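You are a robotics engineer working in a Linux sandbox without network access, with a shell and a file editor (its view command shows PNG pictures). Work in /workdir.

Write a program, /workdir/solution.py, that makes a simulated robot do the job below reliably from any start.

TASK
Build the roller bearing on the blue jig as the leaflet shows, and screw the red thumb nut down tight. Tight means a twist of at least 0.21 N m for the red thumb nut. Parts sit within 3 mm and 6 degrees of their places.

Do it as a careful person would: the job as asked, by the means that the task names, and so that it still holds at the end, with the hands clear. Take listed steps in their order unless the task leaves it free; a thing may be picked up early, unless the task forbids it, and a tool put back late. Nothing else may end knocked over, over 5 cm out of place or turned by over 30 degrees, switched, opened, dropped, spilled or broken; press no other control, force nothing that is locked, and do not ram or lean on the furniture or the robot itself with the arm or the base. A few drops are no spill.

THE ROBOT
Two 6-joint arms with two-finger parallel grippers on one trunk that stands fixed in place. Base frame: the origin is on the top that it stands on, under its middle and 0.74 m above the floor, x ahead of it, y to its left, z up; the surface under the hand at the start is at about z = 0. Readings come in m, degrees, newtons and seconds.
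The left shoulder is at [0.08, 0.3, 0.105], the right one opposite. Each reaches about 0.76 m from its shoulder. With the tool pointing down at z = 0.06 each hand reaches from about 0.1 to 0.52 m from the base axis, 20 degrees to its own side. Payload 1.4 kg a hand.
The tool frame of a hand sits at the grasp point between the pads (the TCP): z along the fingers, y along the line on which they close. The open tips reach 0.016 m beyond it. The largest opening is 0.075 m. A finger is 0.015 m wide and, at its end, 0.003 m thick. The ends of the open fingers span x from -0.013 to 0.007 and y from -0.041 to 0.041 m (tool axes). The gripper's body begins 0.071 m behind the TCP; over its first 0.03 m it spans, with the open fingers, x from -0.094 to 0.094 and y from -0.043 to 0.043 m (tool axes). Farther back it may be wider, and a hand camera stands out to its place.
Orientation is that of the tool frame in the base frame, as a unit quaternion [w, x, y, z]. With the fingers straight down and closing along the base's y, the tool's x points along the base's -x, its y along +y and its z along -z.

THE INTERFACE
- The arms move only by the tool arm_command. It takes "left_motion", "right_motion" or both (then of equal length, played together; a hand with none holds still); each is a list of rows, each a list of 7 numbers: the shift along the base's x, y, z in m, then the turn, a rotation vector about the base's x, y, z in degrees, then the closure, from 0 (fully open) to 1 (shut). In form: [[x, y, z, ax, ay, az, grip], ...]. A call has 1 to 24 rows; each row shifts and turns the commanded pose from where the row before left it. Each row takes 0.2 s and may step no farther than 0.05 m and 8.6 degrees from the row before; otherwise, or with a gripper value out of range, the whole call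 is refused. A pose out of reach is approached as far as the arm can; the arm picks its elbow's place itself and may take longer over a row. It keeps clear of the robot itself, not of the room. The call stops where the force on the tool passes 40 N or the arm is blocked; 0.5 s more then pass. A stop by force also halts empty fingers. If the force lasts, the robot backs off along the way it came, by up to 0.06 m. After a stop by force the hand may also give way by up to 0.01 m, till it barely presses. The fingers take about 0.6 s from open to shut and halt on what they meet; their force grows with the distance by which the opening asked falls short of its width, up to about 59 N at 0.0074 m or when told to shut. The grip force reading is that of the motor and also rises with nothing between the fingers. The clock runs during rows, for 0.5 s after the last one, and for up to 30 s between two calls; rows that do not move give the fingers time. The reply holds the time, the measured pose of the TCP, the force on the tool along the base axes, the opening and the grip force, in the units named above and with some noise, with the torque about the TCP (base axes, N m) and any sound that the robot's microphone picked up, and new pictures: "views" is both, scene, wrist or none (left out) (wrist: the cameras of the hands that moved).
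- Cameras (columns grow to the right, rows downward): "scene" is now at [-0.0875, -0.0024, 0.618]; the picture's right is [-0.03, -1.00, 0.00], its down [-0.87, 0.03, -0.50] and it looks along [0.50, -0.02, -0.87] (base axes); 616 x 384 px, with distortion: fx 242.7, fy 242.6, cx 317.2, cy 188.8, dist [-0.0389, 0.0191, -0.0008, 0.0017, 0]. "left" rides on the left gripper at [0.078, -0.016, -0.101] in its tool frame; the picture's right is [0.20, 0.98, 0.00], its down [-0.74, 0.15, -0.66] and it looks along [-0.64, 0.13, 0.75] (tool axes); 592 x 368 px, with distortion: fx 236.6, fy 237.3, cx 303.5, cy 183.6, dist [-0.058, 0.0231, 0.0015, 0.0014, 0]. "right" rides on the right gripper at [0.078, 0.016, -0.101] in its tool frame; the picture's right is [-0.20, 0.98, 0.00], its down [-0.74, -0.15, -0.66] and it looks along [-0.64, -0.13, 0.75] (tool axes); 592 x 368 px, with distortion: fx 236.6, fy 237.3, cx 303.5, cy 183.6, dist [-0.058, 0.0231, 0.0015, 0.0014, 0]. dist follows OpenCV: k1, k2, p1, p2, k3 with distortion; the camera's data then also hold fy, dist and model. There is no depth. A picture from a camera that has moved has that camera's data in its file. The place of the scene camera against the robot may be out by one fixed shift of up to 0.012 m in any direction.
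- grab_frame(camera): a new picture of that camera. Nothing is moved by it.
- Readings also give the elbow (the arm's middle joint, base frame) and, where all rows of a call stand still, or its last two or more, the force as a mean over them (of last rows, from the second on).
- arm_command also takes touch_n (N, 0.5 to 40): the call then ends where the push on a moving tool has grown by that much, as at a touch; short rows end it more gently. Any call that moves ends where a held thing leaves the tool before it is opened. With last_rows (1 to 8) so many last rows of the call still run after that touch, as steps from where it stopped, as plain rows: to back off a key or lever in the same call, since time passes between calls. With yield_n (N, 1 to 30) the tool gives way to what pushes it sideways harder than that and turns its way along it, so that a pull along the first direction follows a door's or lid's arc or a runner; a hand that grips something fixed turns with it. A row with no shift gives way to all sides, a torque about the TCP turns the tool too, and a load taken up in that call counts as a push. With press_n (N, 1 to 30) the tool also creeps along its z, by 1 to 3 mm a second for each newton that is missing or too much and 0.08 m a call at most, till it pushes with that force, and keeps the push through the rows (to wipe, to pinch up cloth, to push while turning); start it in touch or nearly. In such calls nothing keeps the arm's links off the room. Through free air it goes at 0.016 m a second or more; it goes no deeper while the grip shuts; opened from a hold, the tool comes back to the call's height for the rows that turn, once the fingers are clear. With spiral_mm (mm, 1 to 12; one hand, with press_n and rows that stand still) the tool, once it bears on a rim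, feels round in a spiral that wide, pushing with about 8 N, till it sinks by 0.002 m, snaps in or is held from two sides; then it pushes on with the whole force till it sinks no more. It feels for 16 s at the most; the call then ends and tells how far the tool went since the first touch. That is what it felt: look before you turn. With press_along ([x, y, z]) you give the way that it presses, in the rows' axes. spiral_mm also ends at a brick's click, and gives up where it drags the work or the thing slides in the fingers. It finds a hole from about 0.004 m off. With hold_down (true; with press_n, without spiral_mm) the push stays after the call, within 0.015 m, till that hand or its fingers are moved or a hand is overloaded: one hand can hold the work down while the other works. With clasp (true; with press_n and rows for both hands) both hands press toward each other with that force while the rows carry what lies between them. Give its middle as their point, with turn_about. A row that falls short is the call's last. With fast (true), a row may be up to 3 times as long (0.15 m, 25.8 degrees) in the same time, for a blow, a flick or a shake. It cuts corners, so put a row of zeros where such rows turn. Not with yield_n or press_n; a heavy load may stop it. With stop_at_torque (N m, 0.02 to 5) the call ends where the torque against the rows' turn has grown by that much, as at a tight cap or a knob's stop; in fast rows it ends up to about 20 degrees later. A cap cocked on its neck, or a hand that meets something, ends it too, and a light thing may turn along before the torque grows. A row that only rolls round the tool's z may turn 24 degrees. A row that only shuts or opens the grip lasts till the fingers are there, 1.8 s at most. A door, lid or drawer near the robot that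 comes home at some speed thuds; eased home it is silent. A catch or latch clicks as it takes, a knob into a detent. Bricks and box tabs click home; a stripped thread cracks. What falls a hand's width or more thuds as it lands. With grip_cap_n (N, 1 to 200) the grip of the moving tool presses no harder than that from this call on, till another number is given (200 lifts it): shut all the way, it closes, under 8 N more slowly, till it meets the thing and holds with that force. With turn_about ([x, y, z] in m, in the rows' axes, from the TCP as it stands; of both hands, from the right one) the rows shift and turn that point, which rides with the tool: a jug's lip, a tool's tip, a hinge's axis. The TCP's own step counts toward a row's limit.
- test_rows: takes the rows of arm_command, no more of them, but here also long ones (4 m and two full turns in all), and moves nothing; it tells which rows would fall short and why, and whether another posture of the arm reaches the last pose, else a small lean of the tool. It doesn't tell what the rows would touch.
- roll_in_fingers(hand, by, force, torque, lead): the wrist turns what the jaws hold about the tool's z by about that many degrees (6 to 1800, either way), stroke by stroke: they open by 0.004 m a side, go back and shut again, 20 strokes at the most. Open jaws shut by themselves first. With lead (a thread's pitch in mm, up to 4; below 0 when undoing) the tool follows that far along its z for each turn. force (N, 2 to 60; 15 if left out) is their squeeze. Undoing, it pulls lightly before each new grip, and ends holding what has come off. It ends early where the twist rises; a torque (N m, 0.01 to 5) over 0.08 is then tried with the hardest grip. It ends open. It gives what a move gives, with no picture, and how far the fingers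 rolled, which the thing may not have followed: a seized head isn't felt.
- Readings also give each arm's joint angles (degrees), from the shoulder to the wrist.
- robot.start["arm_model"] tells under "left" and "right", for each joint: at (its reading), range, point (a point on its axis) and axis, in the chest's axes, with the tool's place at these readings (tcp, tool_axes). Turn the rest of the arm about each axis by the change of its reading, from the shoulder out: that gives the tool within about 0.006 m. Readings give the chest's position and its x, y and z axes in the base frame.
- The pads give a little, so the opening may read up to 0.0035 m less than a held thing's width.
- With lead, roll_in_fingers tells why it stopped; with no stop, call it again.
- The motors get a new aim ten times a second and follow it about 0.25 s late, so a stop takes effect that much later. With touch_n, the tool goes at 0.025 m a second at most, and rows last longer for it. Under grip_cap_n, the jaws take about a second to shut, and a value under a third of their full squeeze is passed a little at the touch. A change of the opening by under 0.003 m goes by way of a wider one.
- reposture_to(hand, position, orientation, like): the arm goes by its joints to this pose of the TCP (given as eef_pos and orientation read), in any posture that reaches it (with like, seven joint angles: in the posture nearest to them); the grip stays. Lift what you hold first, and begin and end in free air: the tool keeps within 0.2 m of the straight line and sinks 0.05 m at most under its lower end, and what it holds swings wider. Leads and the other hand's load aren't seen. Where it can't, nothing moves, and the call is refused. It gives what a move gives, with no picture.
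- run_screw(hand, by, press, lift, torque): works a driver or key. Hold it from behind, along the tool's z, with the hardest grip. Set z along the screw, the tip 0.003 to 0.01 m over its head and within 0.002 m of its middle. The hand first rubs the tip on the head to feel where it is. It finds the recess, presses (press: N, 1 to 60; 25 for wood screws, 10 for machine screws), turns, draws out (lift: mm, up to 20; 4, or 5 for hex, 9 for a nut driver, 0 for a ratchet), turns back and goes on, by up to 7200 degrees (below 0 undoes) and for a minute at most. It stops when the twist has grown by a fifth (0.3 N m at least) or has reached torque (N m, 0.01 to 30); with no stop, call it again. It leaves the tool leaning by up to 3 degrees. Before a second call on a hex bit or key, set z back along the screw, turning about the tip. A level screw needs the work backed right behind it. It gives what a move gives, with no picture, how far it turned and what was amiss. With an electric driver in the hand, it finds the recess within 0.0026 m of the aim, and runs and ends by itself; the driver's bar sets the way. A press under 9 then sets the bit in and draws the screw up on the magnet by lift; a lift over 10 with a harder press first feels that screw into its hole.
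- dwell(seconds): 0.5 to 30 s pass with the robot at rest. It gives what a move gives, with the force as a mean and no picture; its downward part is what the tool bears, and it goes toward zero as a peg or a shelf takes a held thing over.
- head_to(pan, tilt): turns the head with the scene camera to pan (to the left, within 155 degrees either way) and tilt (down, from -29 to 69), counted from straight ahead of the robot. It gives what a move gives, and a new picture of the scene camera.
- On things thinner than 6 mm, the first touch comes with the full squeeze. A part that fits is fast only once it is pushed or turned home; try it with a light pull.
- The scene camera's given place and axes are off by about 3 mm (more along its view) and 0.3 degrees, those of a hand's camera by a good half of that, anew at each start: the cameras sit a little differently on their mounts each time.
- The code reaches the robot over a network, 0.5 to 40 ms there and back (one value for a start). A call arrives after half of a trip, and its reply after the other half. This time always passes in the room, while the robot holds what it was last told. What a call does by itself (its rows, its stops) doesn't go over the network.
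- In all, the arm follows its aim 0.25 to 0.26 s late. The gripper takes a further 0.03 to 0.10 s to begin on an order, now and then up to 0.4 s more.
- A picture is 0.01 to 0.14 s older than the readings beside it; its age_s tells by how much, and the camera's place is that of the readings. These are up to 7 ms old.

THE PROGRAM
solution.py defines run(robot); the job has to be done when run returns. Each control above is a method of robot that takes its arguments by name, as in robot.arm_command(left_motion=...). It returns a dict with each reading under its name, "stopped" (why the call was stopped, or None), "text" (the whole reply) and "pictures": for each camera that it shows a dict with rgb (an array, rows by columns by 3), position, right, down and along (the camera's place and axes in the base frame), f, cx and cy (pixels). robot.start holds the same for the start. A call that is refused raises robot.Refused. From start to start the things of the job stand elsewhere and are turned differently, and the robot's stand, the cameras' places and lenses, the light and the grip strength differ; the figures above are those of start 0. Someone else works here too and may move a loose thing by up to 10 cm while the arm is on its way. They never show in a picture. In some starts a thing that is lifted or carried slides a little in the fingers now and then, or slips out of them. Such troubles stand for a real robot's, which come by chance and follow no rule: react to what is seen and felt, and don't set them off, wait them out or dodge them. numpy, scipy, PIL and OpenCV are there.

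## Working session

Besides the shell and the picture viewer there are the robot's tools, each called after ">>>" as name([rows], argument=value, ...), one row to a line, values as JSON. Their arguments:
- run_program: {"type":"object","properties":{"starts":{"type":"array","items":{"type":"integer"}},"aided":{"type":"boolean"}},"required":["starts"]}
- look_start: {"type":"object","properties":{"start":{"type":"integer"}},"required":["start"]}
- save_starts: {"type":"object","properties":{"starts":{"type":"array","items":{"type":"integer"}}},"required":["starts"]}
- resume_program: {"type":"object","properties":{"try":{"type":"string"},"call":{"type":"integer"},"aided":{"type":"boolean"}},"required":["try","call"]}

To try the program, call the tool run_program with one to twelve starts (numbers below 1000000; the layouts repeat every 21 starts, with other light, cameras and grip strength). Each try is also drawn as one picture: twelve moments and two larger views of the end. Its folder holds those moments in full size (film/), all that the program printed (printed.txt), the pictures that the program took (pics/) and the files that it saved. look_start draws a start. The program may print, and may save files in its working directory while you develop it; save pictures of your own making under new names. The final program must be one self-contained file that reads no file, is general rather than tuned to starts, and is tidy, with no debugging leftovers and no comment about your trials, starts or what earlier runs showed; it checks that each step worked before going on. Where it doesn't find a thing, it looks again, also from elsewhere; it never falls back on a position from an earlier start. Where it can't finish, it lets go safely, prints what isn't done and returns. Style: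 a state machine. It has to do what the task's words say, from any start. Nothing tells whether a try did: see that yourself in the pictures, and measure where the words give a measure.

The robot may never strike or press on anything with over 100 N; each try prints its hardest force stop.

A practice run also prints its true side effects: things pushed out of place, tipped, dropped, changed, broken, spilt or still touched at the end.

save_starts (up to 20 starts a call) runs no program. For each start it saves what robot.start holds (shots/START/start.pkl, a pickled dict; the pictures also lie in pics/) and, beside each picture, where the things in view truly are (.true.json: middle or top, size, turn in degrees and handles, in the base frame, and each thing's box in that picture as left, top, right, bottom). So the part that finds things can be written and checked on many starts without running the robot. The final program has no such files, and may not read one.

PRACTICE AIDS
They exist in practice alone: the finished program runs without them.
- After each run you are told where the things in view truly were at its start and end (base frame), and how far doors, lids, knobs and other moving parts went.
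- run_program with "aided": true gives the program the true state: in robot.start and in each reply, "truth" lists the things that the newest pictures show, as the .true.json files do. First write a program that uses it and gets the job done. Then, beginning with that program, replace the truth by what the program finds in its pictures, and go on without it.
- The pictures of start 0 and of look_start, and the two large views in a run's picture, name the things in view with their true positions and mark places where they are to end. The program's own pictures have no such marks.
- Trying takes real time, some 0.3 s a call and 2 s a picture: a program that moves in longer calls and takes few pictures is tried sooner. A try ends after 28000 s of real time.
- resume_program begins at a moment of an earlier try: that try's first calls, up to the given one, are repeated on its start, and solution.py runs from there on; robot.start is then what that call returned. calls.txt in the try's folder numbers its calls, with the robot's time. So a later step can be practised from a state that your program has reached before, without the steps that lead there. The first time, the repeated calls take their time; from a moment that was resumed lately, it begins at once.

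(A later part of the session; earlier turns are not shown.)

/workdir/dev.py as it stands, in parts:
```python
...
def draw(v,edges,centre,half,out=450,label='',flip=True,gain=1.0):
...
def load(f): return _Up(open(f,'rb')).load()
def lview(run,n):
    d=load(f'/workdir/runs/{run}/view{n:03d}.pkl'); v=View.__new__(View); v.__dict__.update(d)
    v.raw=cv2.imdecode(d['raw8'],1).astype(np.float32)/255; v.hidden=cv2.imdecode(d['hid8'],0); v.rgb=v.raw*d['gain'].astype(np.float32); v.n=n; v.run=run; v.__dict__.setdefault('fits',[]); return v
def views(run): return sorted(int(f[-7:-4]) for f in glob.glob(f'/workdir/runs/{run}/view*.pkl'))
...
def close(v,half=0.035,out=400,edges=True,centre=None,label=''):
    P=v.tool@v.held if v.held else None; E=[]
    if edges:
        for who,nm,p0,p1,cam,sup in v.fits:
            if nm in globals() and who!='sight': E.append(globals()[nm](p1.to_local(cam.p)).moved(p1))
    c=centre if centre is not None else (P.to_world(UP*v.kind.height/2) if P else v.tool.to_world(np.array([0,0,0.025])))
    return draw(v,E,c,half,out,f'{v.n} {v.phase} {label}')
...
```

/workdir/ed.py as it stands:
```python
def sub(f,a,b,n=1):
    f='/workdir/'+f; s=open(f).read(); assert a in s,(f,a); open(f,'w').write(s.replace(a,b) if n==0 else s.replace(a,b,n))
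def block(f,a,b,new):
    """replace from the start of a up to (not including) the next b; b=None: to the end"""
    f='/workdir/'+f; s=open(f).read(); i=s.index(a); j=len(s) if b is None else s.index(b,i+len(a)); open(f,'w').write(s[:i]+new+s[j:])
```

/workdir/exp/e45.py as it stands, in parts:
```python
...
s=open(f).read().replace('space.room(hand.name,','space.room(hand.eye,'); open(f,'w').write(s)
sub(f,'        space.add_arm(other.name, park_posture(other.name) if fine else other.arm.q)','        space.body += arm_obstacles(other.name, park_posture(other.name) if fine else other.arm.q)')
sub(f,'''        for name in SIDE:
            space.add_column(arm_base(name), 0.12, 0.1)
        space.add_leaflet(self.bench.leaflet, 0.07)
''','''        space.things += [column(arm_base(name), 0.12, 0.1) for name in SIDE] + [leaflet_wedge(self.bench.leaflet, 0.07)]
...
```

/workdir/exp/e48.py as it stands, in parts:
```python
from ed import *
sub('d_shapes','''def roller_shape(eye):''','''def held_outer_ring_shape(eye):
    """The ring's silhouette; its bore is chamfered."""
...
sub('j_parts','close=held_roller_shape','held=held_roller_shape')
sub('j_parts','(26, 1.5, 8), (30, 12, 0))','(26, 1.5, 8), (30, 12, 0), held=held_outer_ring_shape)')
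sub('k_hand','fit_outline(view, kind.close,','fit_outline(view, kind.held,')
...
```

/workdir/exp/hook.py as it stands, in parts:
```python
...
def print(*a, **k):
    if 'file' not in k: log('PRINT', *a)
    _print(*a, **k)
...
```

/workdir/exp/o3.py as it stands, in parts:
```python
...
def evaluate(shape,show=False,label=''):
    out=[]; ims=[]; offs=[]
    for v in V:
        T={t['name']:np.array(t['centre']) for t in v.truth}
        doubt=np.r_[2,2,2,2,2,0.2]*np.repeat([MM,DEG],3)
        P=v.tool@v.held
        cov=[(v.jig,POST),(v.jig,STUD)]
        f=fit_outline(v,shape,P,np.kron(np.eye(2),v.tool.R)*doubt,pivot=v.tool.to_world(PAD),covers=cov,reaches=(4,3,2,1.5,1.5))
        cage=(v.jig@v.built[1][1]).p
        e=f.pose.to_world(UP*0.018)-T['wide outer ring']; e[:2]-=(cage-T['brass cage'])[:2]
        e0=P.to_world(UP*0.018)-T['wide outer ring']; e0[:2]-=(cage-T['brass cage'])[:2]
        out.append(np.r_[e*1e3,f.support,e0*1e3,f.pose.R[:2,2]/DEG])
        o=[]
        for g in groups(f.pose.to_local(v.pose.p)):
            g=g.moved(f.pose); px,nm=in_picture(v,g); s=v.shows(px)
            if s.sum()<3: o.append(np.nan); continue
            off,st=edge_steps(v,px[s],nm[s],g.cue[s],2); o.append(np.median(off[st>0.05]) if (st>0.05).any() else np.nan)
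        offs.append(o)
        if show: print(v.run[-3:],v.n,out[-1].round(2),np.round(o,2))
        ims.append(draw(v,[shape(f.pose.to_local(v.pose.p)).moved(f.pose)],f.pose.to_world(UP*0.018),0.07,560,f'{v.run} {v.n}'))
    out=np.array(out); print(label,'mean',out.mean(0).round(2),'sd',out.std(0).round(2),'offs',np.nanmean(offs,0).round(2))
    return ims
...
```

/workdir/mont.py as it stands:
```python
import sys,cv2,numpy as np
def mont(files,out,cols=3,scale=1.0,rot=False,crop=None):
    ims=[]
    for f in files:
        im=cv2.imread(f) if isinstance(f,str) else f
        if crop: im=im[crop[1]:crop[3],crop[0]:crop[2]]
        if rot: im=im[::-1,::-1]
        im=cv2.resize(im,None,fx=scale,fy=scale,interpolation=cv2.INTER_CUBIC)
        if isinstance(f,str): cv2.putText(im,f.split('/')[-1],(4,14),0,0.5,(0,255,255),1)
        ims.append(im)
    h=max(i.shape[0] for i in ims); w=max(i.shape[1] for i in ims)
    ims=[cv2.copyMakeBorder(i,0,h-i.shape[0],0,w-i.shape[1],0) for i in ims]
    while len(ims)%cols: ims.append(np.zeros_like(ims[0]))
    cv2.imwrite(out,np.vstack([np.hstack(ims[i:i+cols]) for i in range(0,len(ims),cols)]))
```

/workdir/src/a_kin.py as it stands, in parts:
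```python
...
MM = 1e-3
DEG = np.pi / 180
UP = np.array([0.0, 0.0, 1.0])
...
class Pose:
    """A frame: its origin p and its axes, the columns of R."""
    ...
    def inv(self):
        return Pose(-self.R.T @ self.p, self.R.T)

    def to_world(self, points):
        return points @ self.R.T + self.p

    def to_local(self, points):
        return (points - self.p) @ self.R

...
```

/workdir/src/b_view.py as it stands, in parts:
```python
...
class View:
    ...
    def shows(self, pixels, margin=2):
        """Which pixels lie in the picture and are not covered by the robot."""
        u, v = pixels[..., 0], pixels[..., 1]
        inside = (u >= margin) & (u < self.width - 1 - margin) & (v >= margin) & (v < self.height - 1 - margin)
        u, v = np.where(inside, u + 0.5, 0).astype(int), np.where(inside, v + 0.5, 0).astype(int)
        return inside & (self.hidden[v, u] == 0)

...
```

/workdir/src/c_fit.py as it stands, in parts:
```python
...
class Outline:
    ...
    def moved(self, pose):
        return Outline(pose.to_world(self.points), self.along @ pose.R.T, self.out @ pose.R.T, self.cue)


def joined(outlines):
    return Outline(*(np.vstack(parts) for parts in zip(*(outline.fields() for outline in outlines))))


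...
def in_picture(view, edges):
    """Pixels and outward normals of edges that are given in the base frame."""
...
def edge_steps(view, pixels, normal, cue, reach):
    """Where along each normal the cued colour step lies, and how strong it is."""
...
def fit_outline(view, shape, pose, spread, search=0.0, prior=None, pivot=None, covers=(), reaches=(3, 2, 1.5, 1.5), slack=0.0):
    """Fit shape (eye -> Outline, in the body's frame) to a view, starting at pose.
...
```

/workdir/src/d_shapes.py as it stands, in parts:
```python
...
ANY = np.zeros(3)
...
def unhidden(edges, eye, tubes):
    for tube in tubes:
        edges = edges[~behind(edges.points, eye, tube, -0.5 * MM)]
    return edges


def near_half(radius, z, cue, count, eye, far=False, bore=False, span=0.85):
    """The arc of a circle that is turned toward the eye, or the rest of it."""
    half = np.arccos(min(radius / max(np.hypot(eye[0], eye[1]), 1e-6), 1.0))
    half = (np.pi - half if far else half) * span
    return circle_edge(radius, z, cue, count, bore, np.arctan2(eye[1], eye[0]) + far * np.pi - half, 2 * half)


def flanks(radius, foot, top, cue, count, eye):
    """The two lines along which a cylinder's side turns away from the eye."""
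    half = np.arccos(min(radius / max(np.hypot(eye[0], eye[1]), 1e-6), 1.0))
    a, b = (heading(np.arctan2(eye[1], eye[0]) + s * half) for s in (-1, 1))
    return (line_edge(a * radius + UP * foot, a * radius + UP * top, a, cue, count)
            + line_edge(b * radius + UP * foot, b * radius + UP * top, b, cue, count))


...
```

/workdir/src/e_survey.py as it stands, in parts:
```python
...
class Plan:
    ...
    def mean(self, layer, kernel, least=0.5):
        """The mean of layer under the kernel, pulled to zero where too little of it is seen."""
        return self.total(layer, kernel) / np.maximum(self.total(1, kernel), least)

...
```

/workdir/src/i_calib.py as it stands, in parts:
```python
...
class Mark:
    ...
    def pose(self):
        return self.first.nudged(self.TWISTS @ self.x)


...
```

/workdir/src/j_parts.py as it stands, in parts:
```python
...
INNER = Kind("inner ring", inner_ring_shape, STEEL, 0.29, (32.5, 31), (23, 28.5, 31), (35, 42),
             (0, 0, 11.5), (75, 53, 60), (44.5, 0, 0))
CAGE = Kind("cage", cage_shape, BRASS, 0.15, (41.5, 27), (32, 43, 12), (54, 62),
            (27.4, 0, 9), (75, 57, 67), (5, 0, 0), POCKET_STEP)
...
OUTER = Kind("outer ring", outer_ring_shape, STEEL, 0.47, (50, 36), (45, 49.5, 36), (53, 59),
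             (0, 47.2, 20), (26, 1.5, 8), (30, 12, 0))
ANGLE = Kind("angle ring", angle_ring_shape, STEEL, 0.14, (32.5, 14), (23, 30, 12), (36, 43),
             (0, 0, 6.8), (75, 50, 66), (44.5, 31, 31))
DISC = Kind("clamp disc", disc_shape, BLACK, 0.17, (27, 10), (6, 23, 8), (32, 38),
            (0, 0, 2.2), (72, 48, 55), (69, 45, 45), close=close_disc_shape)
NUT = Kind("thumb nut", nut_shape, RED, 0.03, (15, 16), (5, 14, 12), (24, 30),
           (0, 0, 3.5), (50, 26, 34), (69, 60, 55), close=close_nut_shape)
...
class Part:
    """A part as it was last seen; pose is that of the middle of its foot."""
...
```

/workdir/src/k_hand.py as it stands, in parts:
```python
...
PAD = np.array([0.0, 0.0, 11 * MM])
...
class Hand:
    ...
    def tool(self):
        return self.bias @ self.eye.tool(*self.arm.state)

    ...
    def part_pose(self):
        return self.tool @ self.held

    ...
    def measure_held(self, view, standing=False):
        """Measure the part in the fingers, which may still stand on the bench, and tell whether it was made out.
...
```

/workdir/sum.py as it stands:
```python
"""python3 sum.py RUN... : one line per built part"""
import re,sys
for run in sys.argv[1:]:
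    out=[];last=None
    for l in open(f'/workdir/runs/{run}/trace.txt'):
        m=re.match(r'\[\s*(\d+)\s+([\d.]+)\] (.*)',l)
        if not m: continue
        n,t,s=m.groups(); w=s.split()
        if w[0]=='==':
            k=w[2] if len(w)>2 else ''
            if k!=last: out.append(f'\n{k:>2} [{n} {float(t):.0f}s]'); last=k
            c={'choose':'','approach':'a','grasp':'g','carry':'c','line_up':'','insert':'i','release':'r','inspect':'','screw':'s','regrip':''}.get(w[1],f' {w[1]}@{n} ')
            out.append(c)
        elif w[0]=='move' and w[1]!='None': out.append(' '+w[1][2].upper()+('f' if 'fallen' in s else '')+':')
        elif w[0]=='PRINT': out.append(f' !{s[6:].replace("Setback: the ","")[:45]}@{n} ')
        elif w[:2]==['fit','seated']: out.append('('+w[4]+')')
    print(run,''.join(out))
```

```bash
cd /workdir && sed -i "s#f='/workdir/'+f;#f='/workdir/'+(f if '.' in f else 'src/'+f+'.py');#" ed.py && python3 -c "exec(open('exp/e48.py').read())" && cat > exp/o6.py <<'E'
from dev import *
import os
def collect(kind,per=2,phases=('carry','line_up')):
    V=[]
    for run in sorted(os.listdir('runs')):
        if run<'032' : continue
        c=0
        for n in views(run):
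            d=load(f'runs/{run}/view{n:03d}.pkl')
            if d.get('kind') is kind and d.get('truth') and d['phase'] in phases and c<per:
                c+=1; V.append(lview(run,n))
    return V
if __name__=='__main__':
    ims=[]
    for k,h in ((INNER,0.05),(ANGLE,0.05),(DISC,0.045)):
        V=collect(k)
        for v in (V[0],V[3],V[7]): ims.append(close(v,h,430,edges=False,label=v.run[-3:]))
    mont(ims,'v/a.png',3)
E
python3 exp/o6.py; python3 sum.py 034_start110 035_start118 035_start119 034_start115| grep -v roller | cut -c1-150
```

```text
034_start110 
   [0 0s] begin@0 
 0 [0 0s] survey@0  L:agcir(0.87)
 1 [29 96s] L:a L:agciir(0.96)
 2 [59 156s] L:agcir(0.95)
 3 [75 189s] L:agcir(1.00)
 4 [90 220s] L:agc !left arm stopped: stopped in row 20 (left han@97  recover@97 (0.00) press@99  L:agcir(0.71)
 5 [118 283s] L:agcir(0.92)
 6 [133 313s] L:agcir(1.00)
 7 [145 340s] L:agciir(1.00)
 8 [169 385s] L:agcir(0.79)
 9 [181 415s] L:agcir(1.00)
10 [196 449s] L:a L:agcir(0.96)
11 [214 489s] L:agcir(0.96)
12 [225 517s] R:agcir(0.92)
13 [259 606s] R:ag set_down@270  L:agcir(1.00)
14 [286 672s] L:agc !left arm stopped: stopped in row 9 (left hand@295  recover@295  L:agcir(0.97)
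15 [309 719s] search@309  survey@309  search@313  search@314  search@315  search@316  L:agcir(0.94)
16 [327 776s] R:ag set_down@339  L:agcir(0.95)
17 [362 851s] L:agcissssssssssr(0.65) press@448 
18 [454 1099s] finish@454  !The bearing is built and the thumb nut is tig@455 
035_start118 
   [0 0s] begin@0 
 0 [0 0s] survey@0  L:agcir(0.88)
 1 [33 117s] L:agcir(0.94)
 2 [44 146s] L:agcir(1.00)
 3 [53 169s] L:agcir(0.96)
 4 [66 200s] L:agciir(0.75)
 5 [95 251s] L:agcir(0.88)
 6 [108 281s] L:agcir(1.00)
 7 [123 313s] L:agcir(0.96)
 8 [135 339s] L:agcir(0.96)
 9 [145 366s] L:agcir(0.96)
10 [163 402s] L:agcir(0.95)
11 [178 433s] L:agcir(1.00)
12 [193 466s] R:ag set_down@206  R:ag set_down@220  L:agcir(1.00)
13 [243 612s] L:agcir(0.70) press@259 
14 [262 657s] L:agcir(0.93)
15 [294 710s] search@294  survey@294  search@298  search@299  search@300  search@301  search@302  search@303  search@304  search@305  search@306  sear
16 [349 916s] L:agcir(0.95)
17 [366 950s] R:ag set_down@379  L:agcissssssssssr(0.67) press@465 
18 [471 1239s] finish@471  !The bearing is built and the thumb nut is tig@472 
035_start119 
   [0 0s] begin@0 
 0 [0 0s] survey@0  L:ag set_down@18  L:agcir(0.96)
 1 [35 134s] L:agcir(0.93)
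 2 [49 167s] L:agcir(0.75)
 3 [60 194s] L:agcir(1.00)
 4 [70 222s] L:agciir(0.71)
 5 [87 258s] L:agcir(0.81)
 7 [146 387s] L:agcir(1.00)
 8 [158 416s] L:agcir(1.00)
 9 [173 447s] L:agcir(0.86)
10 [185 474s] L:agcir(0.86)
12 [223 562s] L:agcir(1.00)
13 [233 592s] search@233  survey@233  L:agciir(0.85)
14 [263 664s] L:ag set_down@267  L:agcir(0.92)
15 [282 711s] L:agcir(0.77)
16 [296 740s] L:agcir(0.94)
17 [305 762s] L:agcissssssssssr(0.70) press@392 
18 [398 1016s] finish@398  !The bearing is built and the thumb nut is tig@399 
034_start115 
   [0 0s] begin@0 
 0 [0 0s] survey@0  L:agcir(0.88)
 1 [38 105s] L:agcir(0.95)
 2 [58 145s] L:agcir(0.95)
 3 [67 168s] L:agcir(1.00)
 4 [84 201s] L:agcir(0.75)
 5 [98 231s] L:agcir(1.00)
 6 [109 259s] L:agcir(1.00)
 7 [125 290s] L:agcir(0.96)
 8 [144 325s] L:agcir(0.75)
 9 [158 354s] L:a L:agcir(1.00) press@176 
10 [179 408s] L:agcir(0.91)
11 [195 445s] R:a R:ag set_down@215  R:ag set_down@229  R:a R:ag set_down@240  L:agciir(0.96)
12 [262 624s] L:agcir(1.00)
13 [278 657s] L:agcir(0.96)
14 [295 690s] L:agciiiii !outer ring did not go in@333  recover@333  set_down@333  L:agcir(0.89) press@353 
15 [359 818s] L:agcir(0.96)
16 [375 850s] L:agcir(0.95)
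17 [392 882s] L:agcissssssssssr(0.70) press@475 
18 [481 1123s] finish@481  !The bearing is built and the thumb nut is tig@482 
```

View /workdir/v/a.png

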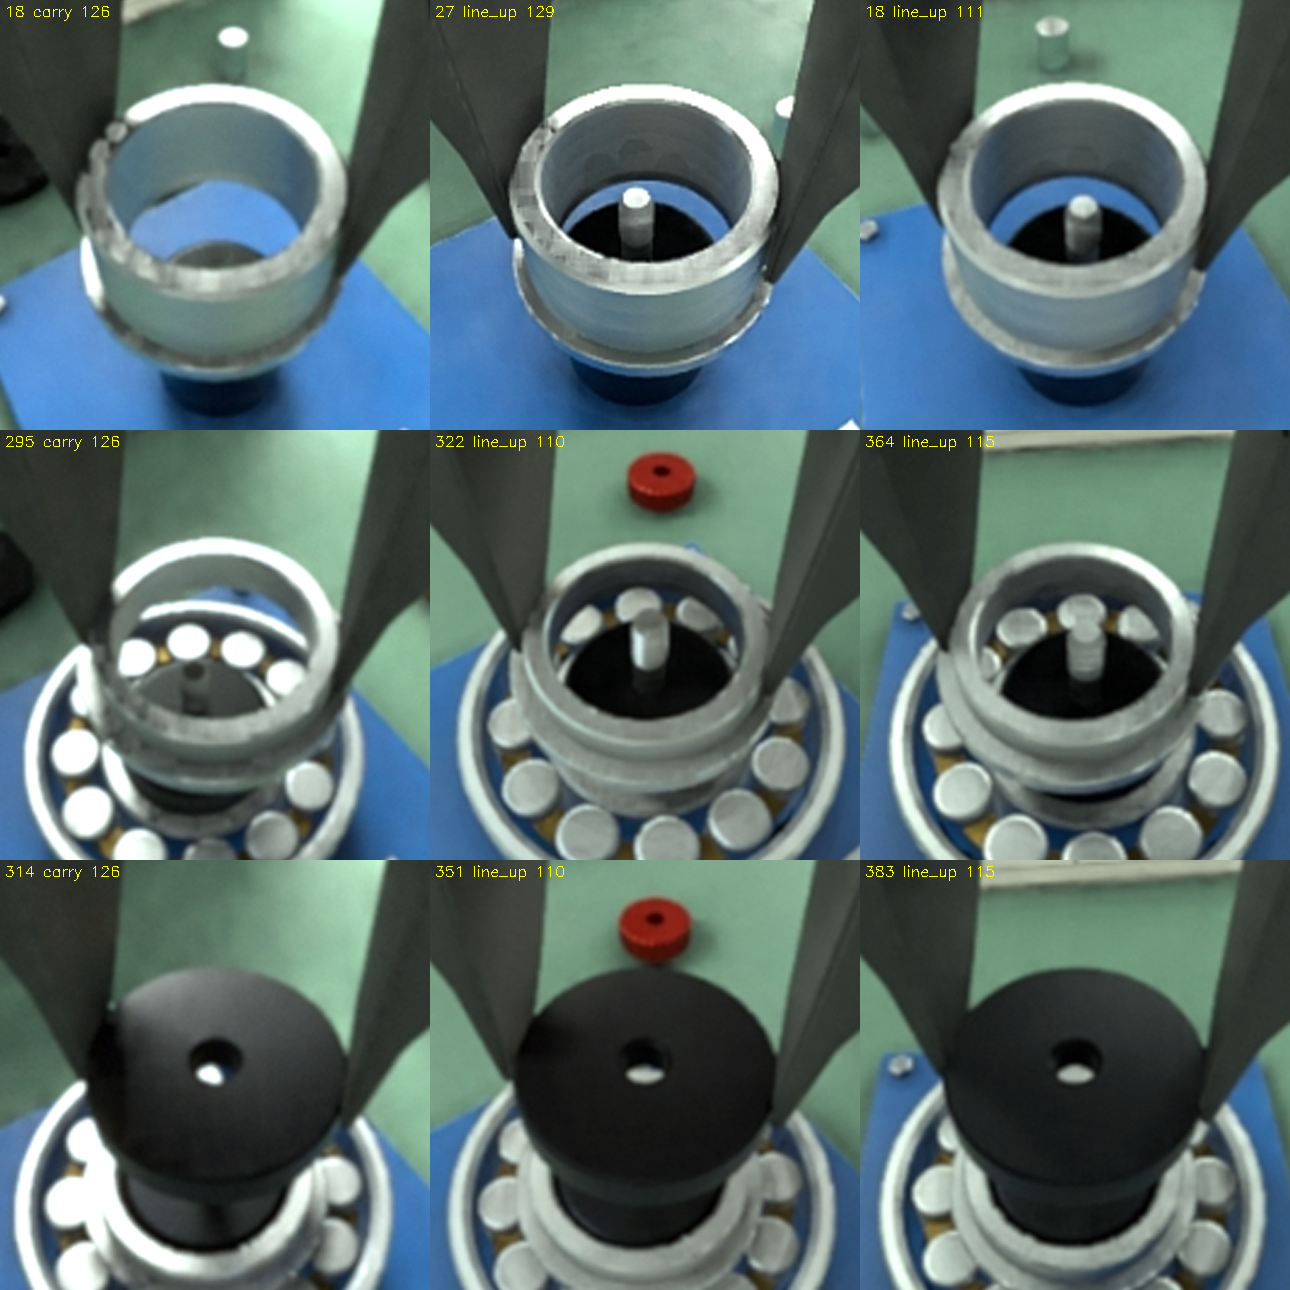

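```bash
cd /workdir && cat > exp/o7.py <<'E'
exec(open('exp/o6.py').read().split("if __name__")[0])
def groups(eye,bore,top,foot,H,c,f0,dz=0):
    bore,top,foot,H,c,f0,dz=np.array([bore,top,foot,H,c,f0,dz])*MM
    through=near_half(bore+c,c,ANY,30,eye,far=True,bore=True,span=0.6)
    return [near_half(top,H,ANY,40,eye,far=True,span=0.9),near_half(bore+c,H-c,ANY,30,eye,bore=True),near_half(foot,0.0,ANY,30,eye,span=0.9),
            unhidden(through,eye,[(bore,top,H/3,H)]),flanks(top,f0,H-3*MM,ANY,6,eye)]
def evaluate(V,kind,p,show=False,use=(0,1,2,3)):
    out=[];offs=[];ims=[]
    shape=lambda eye: joined([groups(eye,*p)[i] for i in use])
    for v in V:
        T=[np.array(t['centre']) for t in v.truth if kind.name in t['name']]
        if not T: continue
        doubt=np.r_[2,2,2,0.2,2,0.2]*np.repeat([MM,DEG],3); P=v.tool@v.held
        f=fit_outline(v,shape,P,np.kron(np.eye(2),v.tool.R)*doubt,pivot=v.tool.to_world(PAD),reaches=(5,4,3,2,1.5,1.5))
        c=f.pose.to_world(UP*kind.height/2); e=c-T[0]; e0=P.to_world(UP*kind.height/2)-T[0]
        out.append([e[2]*1e3,f.support,e0[2]*1e3,*(f.pose.R[:2,2]/DEG)])
        o=[]
        for g in groups(f.pose.to_local(v.pose.p),*p):
            if len(g)<3: o.append(np.nan); continue
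            g=g.moved(f.pose); px,nm=in_picture(v,g); s=v.shows(px)
            if s.sum()<3: o.append(np.nan); continue
            off,st=edge_steps(v,px[s],nm[s],g.cue[s],3); o.append(np.median(off[st>0.05]) if (st>0.05).any() else np.nan)
        offs.append(o)
        if show: print(v.run[-3:],v.n,np.round(out[-1],2),np.round(o,2))
        ims.append(draw(v,[shape(f.pose.to_local(v.pose.p)).moved(f.pose)],c,0.045,430,f'{v.run} {v.n}'))
    out=np.array(out); print(kind.name,p,'med',np.median(out,0).round(2),'sd',out.std(0).round(2),'offs',np.nanmedian(offs,0).round(2))
    return ims
import warnings; warnings.simplefilter('ignore')
if __name__=='__main__':
    VI=collect(INNER); VA=collect(ANGLE)
    a=evaluate(VI,INNER,(22.5,29.0,32.5,31,0.5,8)); b=evaluate(VA,ANGLE,(22.5,27.7,32.5,14,0.5,7))
    mont([a[0],a[3],a[7],b[0],b[3],b[7]],'v/a.png',3)
    for p in [(22.5,28.7,32.5,31,0.5,8),(22.5,28.7,32.5,31,0.9,8),(22.5,29.25,32.5,31,0.9,8)]: evaluate(VI,INNER,p)
    for p in [(22.5,27.5,32.5,14,0.9,8),(22.5,28.2,32.5,14,0.9,8),(22.5,27.5,32.2,14,0.2,8)]: evaluate(VA,ANGLE,p)
E
python3 exp/o7.py
```

```text
inner ring (22.5, 29.0, 32.5, 31, 0.5, 8) med [-2.76  0.92  0.85 -0.48  0.35] sd [0.95 0.05 0.6  1.53 1.46] offs [-0.04 -0.08  0.22 -0.04  1.79]
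angle ring (22.5, 27.7, 32.5, 14, 0.5, 7) med [0.4  0.84 1.57 0.28 0.03] sd [0.49 0.05 1.14 0.65 0.37] offs [-0.18  0.19  0.15 -0.31  0.41]
inner ring (22.5, 28.7, 32.5, 31, 0.5, 8) med [-2.07  0.91  0.85 -0.28  0.23] sd [0.97 0.04 0.6  1.51 1.5 ] offs [-0.01 -0.1   0.06  0.01  1.77]
inner ring (22.5, 28.7, 32.5, 31, 0.9, 8) med [-1.85  0.93  0.85  1.25 -0.34] sd [1.   0.06 0.6  1.47 1.57] offs [ 0.15 -0.04 -0.03  0.15  1.29]
inner ring (22.5, 29.25, 32.5, 31, 0.9, 8) med [-3.08  0.93  0.85  0.69 -0.23] sd [0.99 0.04 0.6  1.53 1.53] offs [0.03 0.01 0.2  0.06 1.37]
angle ring (22.5, 27.5, 32.5, 14, 0.9, 8) med [ 1.5   0.81  1.57  1.98 -1.03] sd [0.44 0.05 1.14 0.68 0.54] offs [0.   0.32 0.25 0.23 0.37]
angle ring (22.5, 28.2, 32.5, 14, 0.9, 8) med [ 0.57  0.78  1.57  2.1  -1.15] sd [0.41 0.07 1.14 0.68 0.57] offs [-0.24  0.35  0.31 -0.17 -0.13]
angle ring (22.5, 27.5, 32.2, 14, 0.2, 8) med [ 0.92  0.77  1.57 -0.39  0.35] sd [0.46 0.06 1.14 0.69 0.37] offs [-0.22  0.12  0.1  -0.65  0.61]
```

View /workdir/v/a.png

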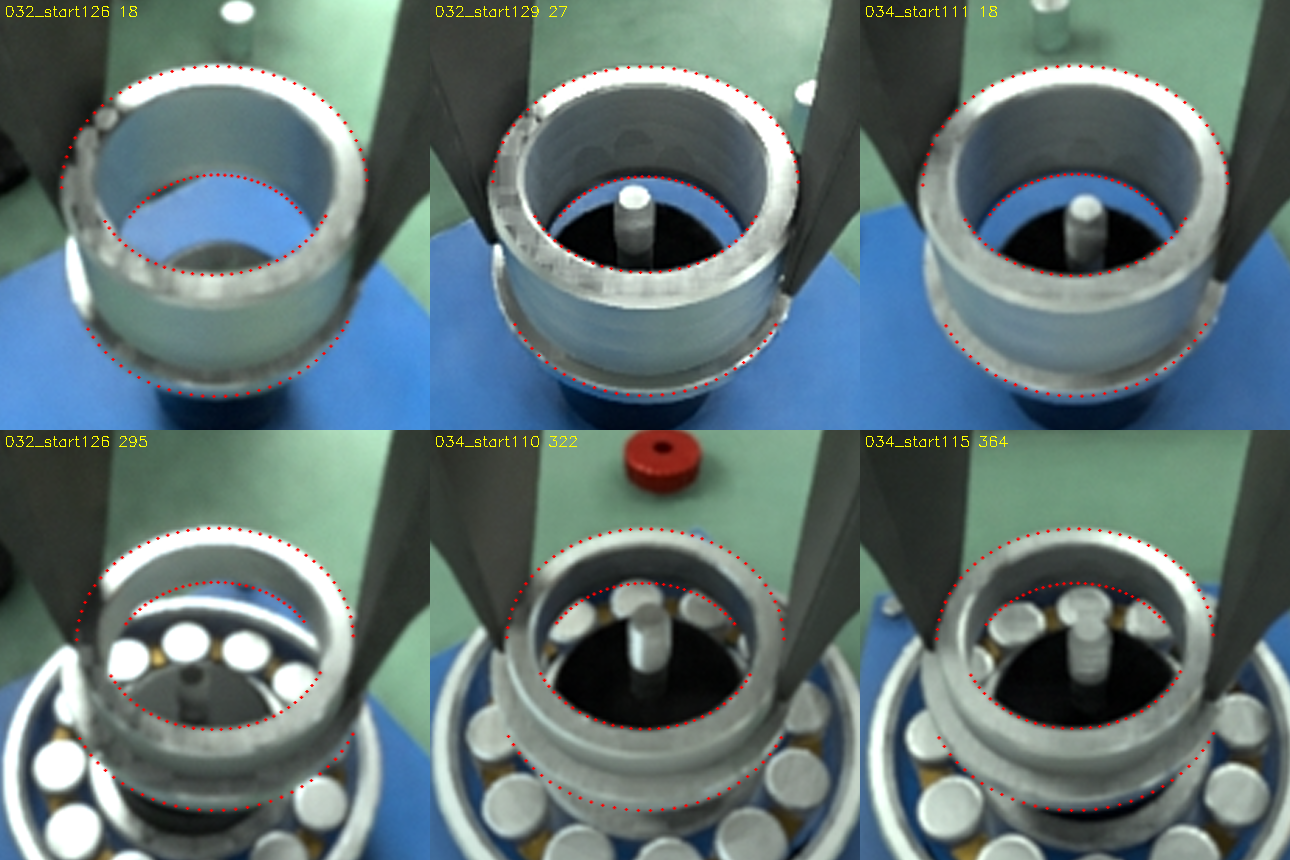

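```bash
cd /workdir && cat > exp/o8.py <<'E'
exec(open('exp/o7.py').read().split("import warnings")[0])
import warnings; warnings.simplefilter('ignore')
def groups(eye,top,foot,b1,b2,H):
    top,foot,b1,b2,H=np.array([top,foot,b1,b2,H])*MM
    through=near_half(b2,0.0,ANY,30,eye,far=True,bore=True,span=0.6)
    return [near_half(top,H,ANY,40,eye,far=True,span=0.9),near_half(b1,H,ANY,30,eye,bore=True),near_half(foot,0.0,ANY,30,eye,span=0.9),
            unhidden(through,eye,[(b1,top,H/3,H)])]
VI=collect(INNER); VA=collect(ANGLE); VO=collect(OUTER,3)
for p in [(28.0,32.2,23.3,23.3,31),(28.3,32.0,23.5,23.5,31),(28.0,32.5,23.8,23.8,31),(28.3,32.5,23,23,31),(27.8,32.3,23.0,23.0,31)]: evaluate(VI,INNER,p)
for p in [(27.5,32.5,23.3,23.8,14),(27.5,32.8,23.3,24,14),(27.7,32.8,23.3,24.2,14),(27.7,32.5,23.0,24.0,14)]: evaluate(VA,ANGLE,p)
for p in [(50,50,46.1,46.6,36),(50,50,46.3,46.3,36),(49.9,50,46.0,46.5,36)]: evaluate(VO,OUTER,p)
E
python3 exp/o8.py
```

```text
inner ring (28.0, 32.2, 23.3, 23.3, 31) med [-0.72  0.92  0.85  0.3   0.09] sd [0.98 0.05 0.6  1.45 1.55] offs [ 0.1  -0.05  0.11  0.11]
inner ring (28.3, 32.0, 23.5, 23.5, 31) med [-1.19  0.93  0.85  0.3  -0.04] sd [0.91 0.05 0.6  1.5  1.52] offs [ 0.07 -0.01  0.22  0.09]
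inner ring (28.0, 32.5, 23.8, 23.8, 31) med [ 0.16  0.87  0.85  1.31 -0.28] sd [0.79 0.05 0.6  1.45 1.63] offs [ 0.01  0.19 -0.11  0.05]
inner ring (28.3, 32.5, 23, 23, 31) med [-1.46  0.91  0.85 -0.37  0.49] sd [0.93 0.05 0.6  1.47 1.52] offs [ 0.01 -0.02  0.18  0.02]
inner ring (27.8, 32.3, 23.0, 23.0, 31) med [ 0.03  0.88  0.85 -0.04  0.33] sd [0.78 0.05 0.6  1.44 1.58] offs [-0.03  0.08 -0.09 -0.07]
angle ring (27.5, 32.5, 23.3, 23.8, 14) med [ 0.78  0.84  1.57  0.64 -0.24] sd [0.49 0.05 1.14 0.68 0.36] offs [0.   0.22 0.09 0.16]
angle ring (27.5, 32.8, 23.3, 24, 14) med [ 0.08  0.86  1.57  0.42 -0.03] sd [0.53 0.05 1.14 0.72 0.33] offs [ 0.12  0.09 -0.01  0.4 ]
angle ring (27.7, 32.8, 23.3, 24.2, 14) med [-0.17  0.85  1.57  0.55 -0.17] sd [0.51 0.04 1.14 0.72 0.34] offs [ 0.11  0.11 -0.    0.41]
angle ring (27.7, 32.5, 23.0, 24.0, 14) med [0.13 0.86 1.57 0.17 0.09] sd [0.51 0.04 1.14 0.69 0.34] offs [0.05 0.1  0.05 0.23]
outer ring (50, 50, 46.1, 46.6, 36) med [ 0.21  0.86  1.32 -0.01  0.44] sd [0.52 0.05 0.65 0.79 0.72] offs [-0.11  0.16  0.17 -0.14]
outer ring (50, 50, 46.3, 46.3, 36) med [ 0.17  0.82  1.32 -0.17  0.65] sd [0.89 0.09 0.65 0.99 0.71] offs [-0.18  0.29  0.21 -0.33]
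outer ring (49.9, 50, 46.0, 46.5, 36) med [ 0.18  0.87  1.32 -0.14  0.48] sd [0.5  0.04 0.65 0.79 0.74] offs [-0.1   0.16  0.16 -0.14]
```

```bash
cd /workdir && cat > exp/e49.py <<'E'
from ed import *
block('d_shapes','def held_outer_ring_shape','def roller_shape','''def ring_silhouette(sizes, eye):
    """A ring in the fingers mirrors what is around it, so its silhouette tells more than its face.

    sizes are in mm: the radius at the top and at the foot, the height, the bore, and half its chamfers at the top and foot.
    """
    top, foot, height, bore, upper, lower = np.array(sizes) * MM
    through = near_half(bore + lower, lower, ANY, 30, eye, far=True, bore=True, span=0.6)
    return (near_half(top, height, ANY, 40, eye, far=True, span=0.9) + near_half(bore + upper, height - upper, ANY, 30, eye, bore=True)
            + near_half(foot, 0.0, ANY, 30, eye, span=0.9) + unhidden(through, eye, [(bore, top, height / 3, height)]))


''')
sub('j_parts','held=held_outer_ring_shape','held=partial(ring_silhouette, (50, 50, 36, 44.3, 0.9, 1.1))')
sub('j_parts','(75, 53, 60), (44.5, 0, 0))','(75, 53, 60), (44.5, 0, 0), held=partial(ring_silhouette, (27.9, 32.3, 31, 22.5, 0.3, 0.3)))')
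sub('j_parts','(75, 50, 66), (44.5, 31, 31))','(75, 50, 66), (44.5, 31, 31), held=partial(ring_silhouette, (27.7, 32.5, 14, 22.5, 0.25, 0.75)))')
E
python3 -c "exec(open('exp/e49.py').read())"
cat > exp/o9.py <<'E'
exec(open('exp/o6.py').read().split("if __name__")[0])
class H(Hand):
    tool=None
    def __init__(s,v): s.tool=v.tool; s.part=Part(v.kind,Pose()); s.held=v.held
import fnmatch
_f=fit_outline; L=[]
def fit_outline(*a,**k):
    r=_f(*a,**k); L.append(r.support); return r
import dev; dev.fit_outline=fit_outline
for kind in (OUTER,INNER,ANGLE,DISC,NUT,CAGE):
  for phases in (('grasp',),('carry','line_up')):
    R=[]
    for v in collect(kind,2,phases) if phases!=('grasp',) else [v for run in sorted(os.listdir('runs')) if run>='032' for v in [lview(run,n) for n in views(run) if load(f'runs/{run}/view{n:03d}.pkl')['phase']=='grasp' and any(f[0]=='measure_held' and abs(f[2].p[2])<0.02 for f in load(f'runs/{run}/view{n:03d}.pkl').get('fits',[]))] if False]:
        T=[np.array(t['centre']) for t in v.truth if kind.name in t['name']]
        h=H(v); L.clear(); ok=h.measure_held(v)
        c=h.part_pose.to_world(UP*kind.height/2)
        R.append((max(L),len(L),(c-T[0])[2]*1e3 if T else np.nan))
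    if R:
        R=np.array(R); print(kind.name,'sup',R[:,0].round(2),'fits',R[:,1].mean().round(1),'z',R[:,2].round(1))
E
python3 exp/o9.py
```

```text
outer ring sup [0.86 0.96 0.9  0.89 0.95 0.93 0.89 0.92 0.92 0.94 0.94 0.91 0.85 0.91 0.93 0.9  0.95 0.93] fits 2.5 z [-0.4 -0.1 -1.  -0.2  0.7 -0.4 -0.1  0.2 -0.1  0.   0.1 -0.  -0.4 -0.3  0.3  0.4  0.1 -0.1]
inner ring sup [0.88 0.91 0.95 0.92 0.89 0.91 0.87 0.87 0.97 0.96 0.87 0.97 0.89 0.94 0.89 0.91 0.94 0.91 0.92 0.91 0.89 0.91 0.91 0.91] fits 3.6 z [ 0.  -0.8  0.4 -0.7  0.3 -0.5  1.1  0.1  1.5  1.3  0.2 -1.   1.3 -1.5  0.2 -0.1  0.7  0.9  0.6  1.4  1.   1.2  0.4 -0.6]
angle ring sup [0.81 0.86 0.86 0.88 0.91 0.86 0.91 0.85 0.91 0.86 0.95 0.84 0.93 0.85] fits 4.2 z [-0.7 -0.   0.2  0.8 -0.1  0.4  0.3  0.6  0.6  0.6  0.   0.8 -1.2  0.1]
clamp disc sup [0.9  0.83 0.92 0.96 0.9  0.82 0.9  0.9  0.98 0.96 0.84 0.86 1.   0.98] fits 4.2 z [nan nan nan nan nan nan nan nan nan nan nan nan nan nan]
thumb nut sup [0.78 0.8  0.91 0.91 0.84 0.91 0.93 0.91 0.96 0.93 0.87 0.94 0.91 0.87] fits 3.2 z [nan nan nan nan nan nan nan nan nan nan nan nan nan nan]
cage sup [0.82 0.85 0.9  0.84 0.84 0.78 0.86 0.89 0.84 0.87 0.83 0.85 0.85 0.85 0.86 0.85 0.21 0.83 0.86 0.83 0.79 0.75 0.87 0.9 ] fits 5.7 z [ 0.1  0.8  1.1  1.   0.7  1.1  0.1  0.9  0.9 -0.2  0.7  0.4  0.9  0.4  0.7  0.6 13.9  0.3  0.4 -0.1  0.3  0.2  0.8  1.2]
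```

```bash
cd /workdir && cat > exp/o10.py <<'E'
exec(open('exp/o9.py').read().split("for kind in (OUTER")[0])
K={'outer_ring_shape':OUTER,'inner_ring_shape':INNER,'angle_ring_shape':ANGLE}
res={}
for run in sorted(os.listdir('runs')):
    if run<'032': continue
    N=views(run)
    for n,m in zip(N,N[1:]):
        d=load(f'runs/{run}/view{n:03d}.pkl')
        F=[f for f in d.get('fits',[]) if f[0]=='measure_held']
        if d['phase']!='grasp' or not F or F[0][1] not in K: continue
        v=lview(run,n); v.kind=K[F[0][1]]; v.held=v.tool.inv()@F[0][2]; h=H(v); L.clear(); h.measure_held(v,True); s=max(L)
        w=lview(run,m)
        if w.kind is not v.kind: continue
        w.held=h.held; g=H(w); L.clear(); g.measure_held(w)
        res.setdefault(v.kind.name,[]).append(f"{run[-3:]}/{n} {s:.2f} {L[0]:.2f} {max(L):.2f} "+str(((h.held.p-v.held.p)*1e3).round(1))+str(((g.held.p-h.held.p)*1e3).round(1)))
for k in res: print(k); print('\n'.join(res[k][:14]))
E
python3 exp/o10.py
```

```text
inner ring
126/17 0.91 0.80 0.90 [-1.7  0.2 -0. ][ 1.9 -0.2 -2. ]
129/25 0.86 0.79 0.90 [-1.8  0.7 -1.1][-1.2  0.2  0.8]
110/16 0.81 0.84 0.90 [-1.8  0.2  0.5][ 0.5 -0.1 -0.8]
111/16 0.82 0.84 0.84 [-1.3  0.4  0.5][ 0.5 -0.2 -0.7]
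112/57 0.85 0.97 0.97 [-1.9  0.1 -0.1][ 1.2 -0.3 -1.2]
112/186 0.86 0.95 0.95 [-0.6  1.1  0.6][ 1.  -0.2 -1.1]
115/20 0.85 0.81 0.82 [-2.4 -0.  -0.1][ 0.  -0.2 -0.3]
112/19 0.85 0.88 0.90 [-1.9  0.6  0.6][ 0.8  0.2 -1.1]
116/17 0.85 0.84 0.91 [-2.1  0.6  0.4][ 0.2 -0.1 -0.3]
117/17 0.85 0.83 0.96 [-0.2 -0.3 -0. ][ 0.8 -0.2 -0.9]
118/24 0.85 0.93 0.93 [-2.2  0.7 -0.3][ 1.3 -0.7 -1.5]
119/18 0.94 1.00 1.00 [-2.   0.4 -2.8][-0.2 -0.1  0. ]
119/24 0.82 0.89 0.89 [-2.2  0.3 -1.8][ 0.7 -0.4 -1. ]
129/21 0.86 0.91 0.91 [-1.   0.5 -1.4][ 0.3 -0.1 -0.4]
outer ring
126/263 0.86 0.86 0.86 [-6.2  0.8 -2.6][-0.2  0.3  0.2]
110/301 0.93 0.85 0.87 [-5.4  0.2 -0.7][ 0.3  0.2 -0.3]
111/241 0.75 0.94 0.94 [-4.2  0.4 -0.9][-0.2 -0.1 -0.1]
115/300 0.65 0.90 0.90 [-4.4  0.6 -1.2][0.2 0.1 0.6]
115/344 0.74 0.93 0.93 [-4.8 -0.2 -0.9][-0.3  0.6  0.8]
112/337 0.85 0.92 0.92 [-3.5  0.6  0.5][-0.1 -0.1  0.2]
116/275 0.86 0.90 0.90 [-4.2  0.4 -0.9][ 0.1 -0.1 -0.2]
116/337 0.75 0.96 0.96 [-4.3  0.6 -1.6][-0.2  0.5  0.3]
116/383 0.78 0.95 0.95 [-5.6 -0.1 -2.1][-0.4  0.7  0.5]
118/272 0.70 0.86 0.86 [-3.5  1.  -1.7][-0.7 -0.4  0.4]
119/267 0.92 0.92 0.92 [-1.3 -0.4 -1.6][0.  0.1 0. ]
119/273 0.96 0.90 0.90 [-3.1 -0.5  0.5][-0.6  0.1  0.4]
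129/407 0.95 0.92 0.92 [-6.2  0.4 -1.1][ 0.2 -0.  -0.3]
angle ring
126/294 0.75 0.81 0.81 [-2.1  0.3 -0.2][ 0.5  0.1 -0.8]
110/320 0.87 0.85 0.86 [-1.7  0.3  1. ][ 0.8 -0.1 -1. ]
111/257 0.85 0.91 0.91 [-1.6  0.2  0. ][ 0.5 -0.  -0.7]
115/362 0.89 0.92 0.92 [-2.3  0.4 -0. ][ 0.5 -0.1 -0.8]
116/418 0.95 0.92 0.92 [-1.4  0.3  0.2][ 0.5  0.1 -0.6]
118/338 0.93 0.94 0.94 [-1.   0.3 -0.2][ 0.3 -0.  -0.5]
119/288 0.88 0.92 0.92 [-1.4  0.2  0.8][ 0.2 -0.  -0.3]
```

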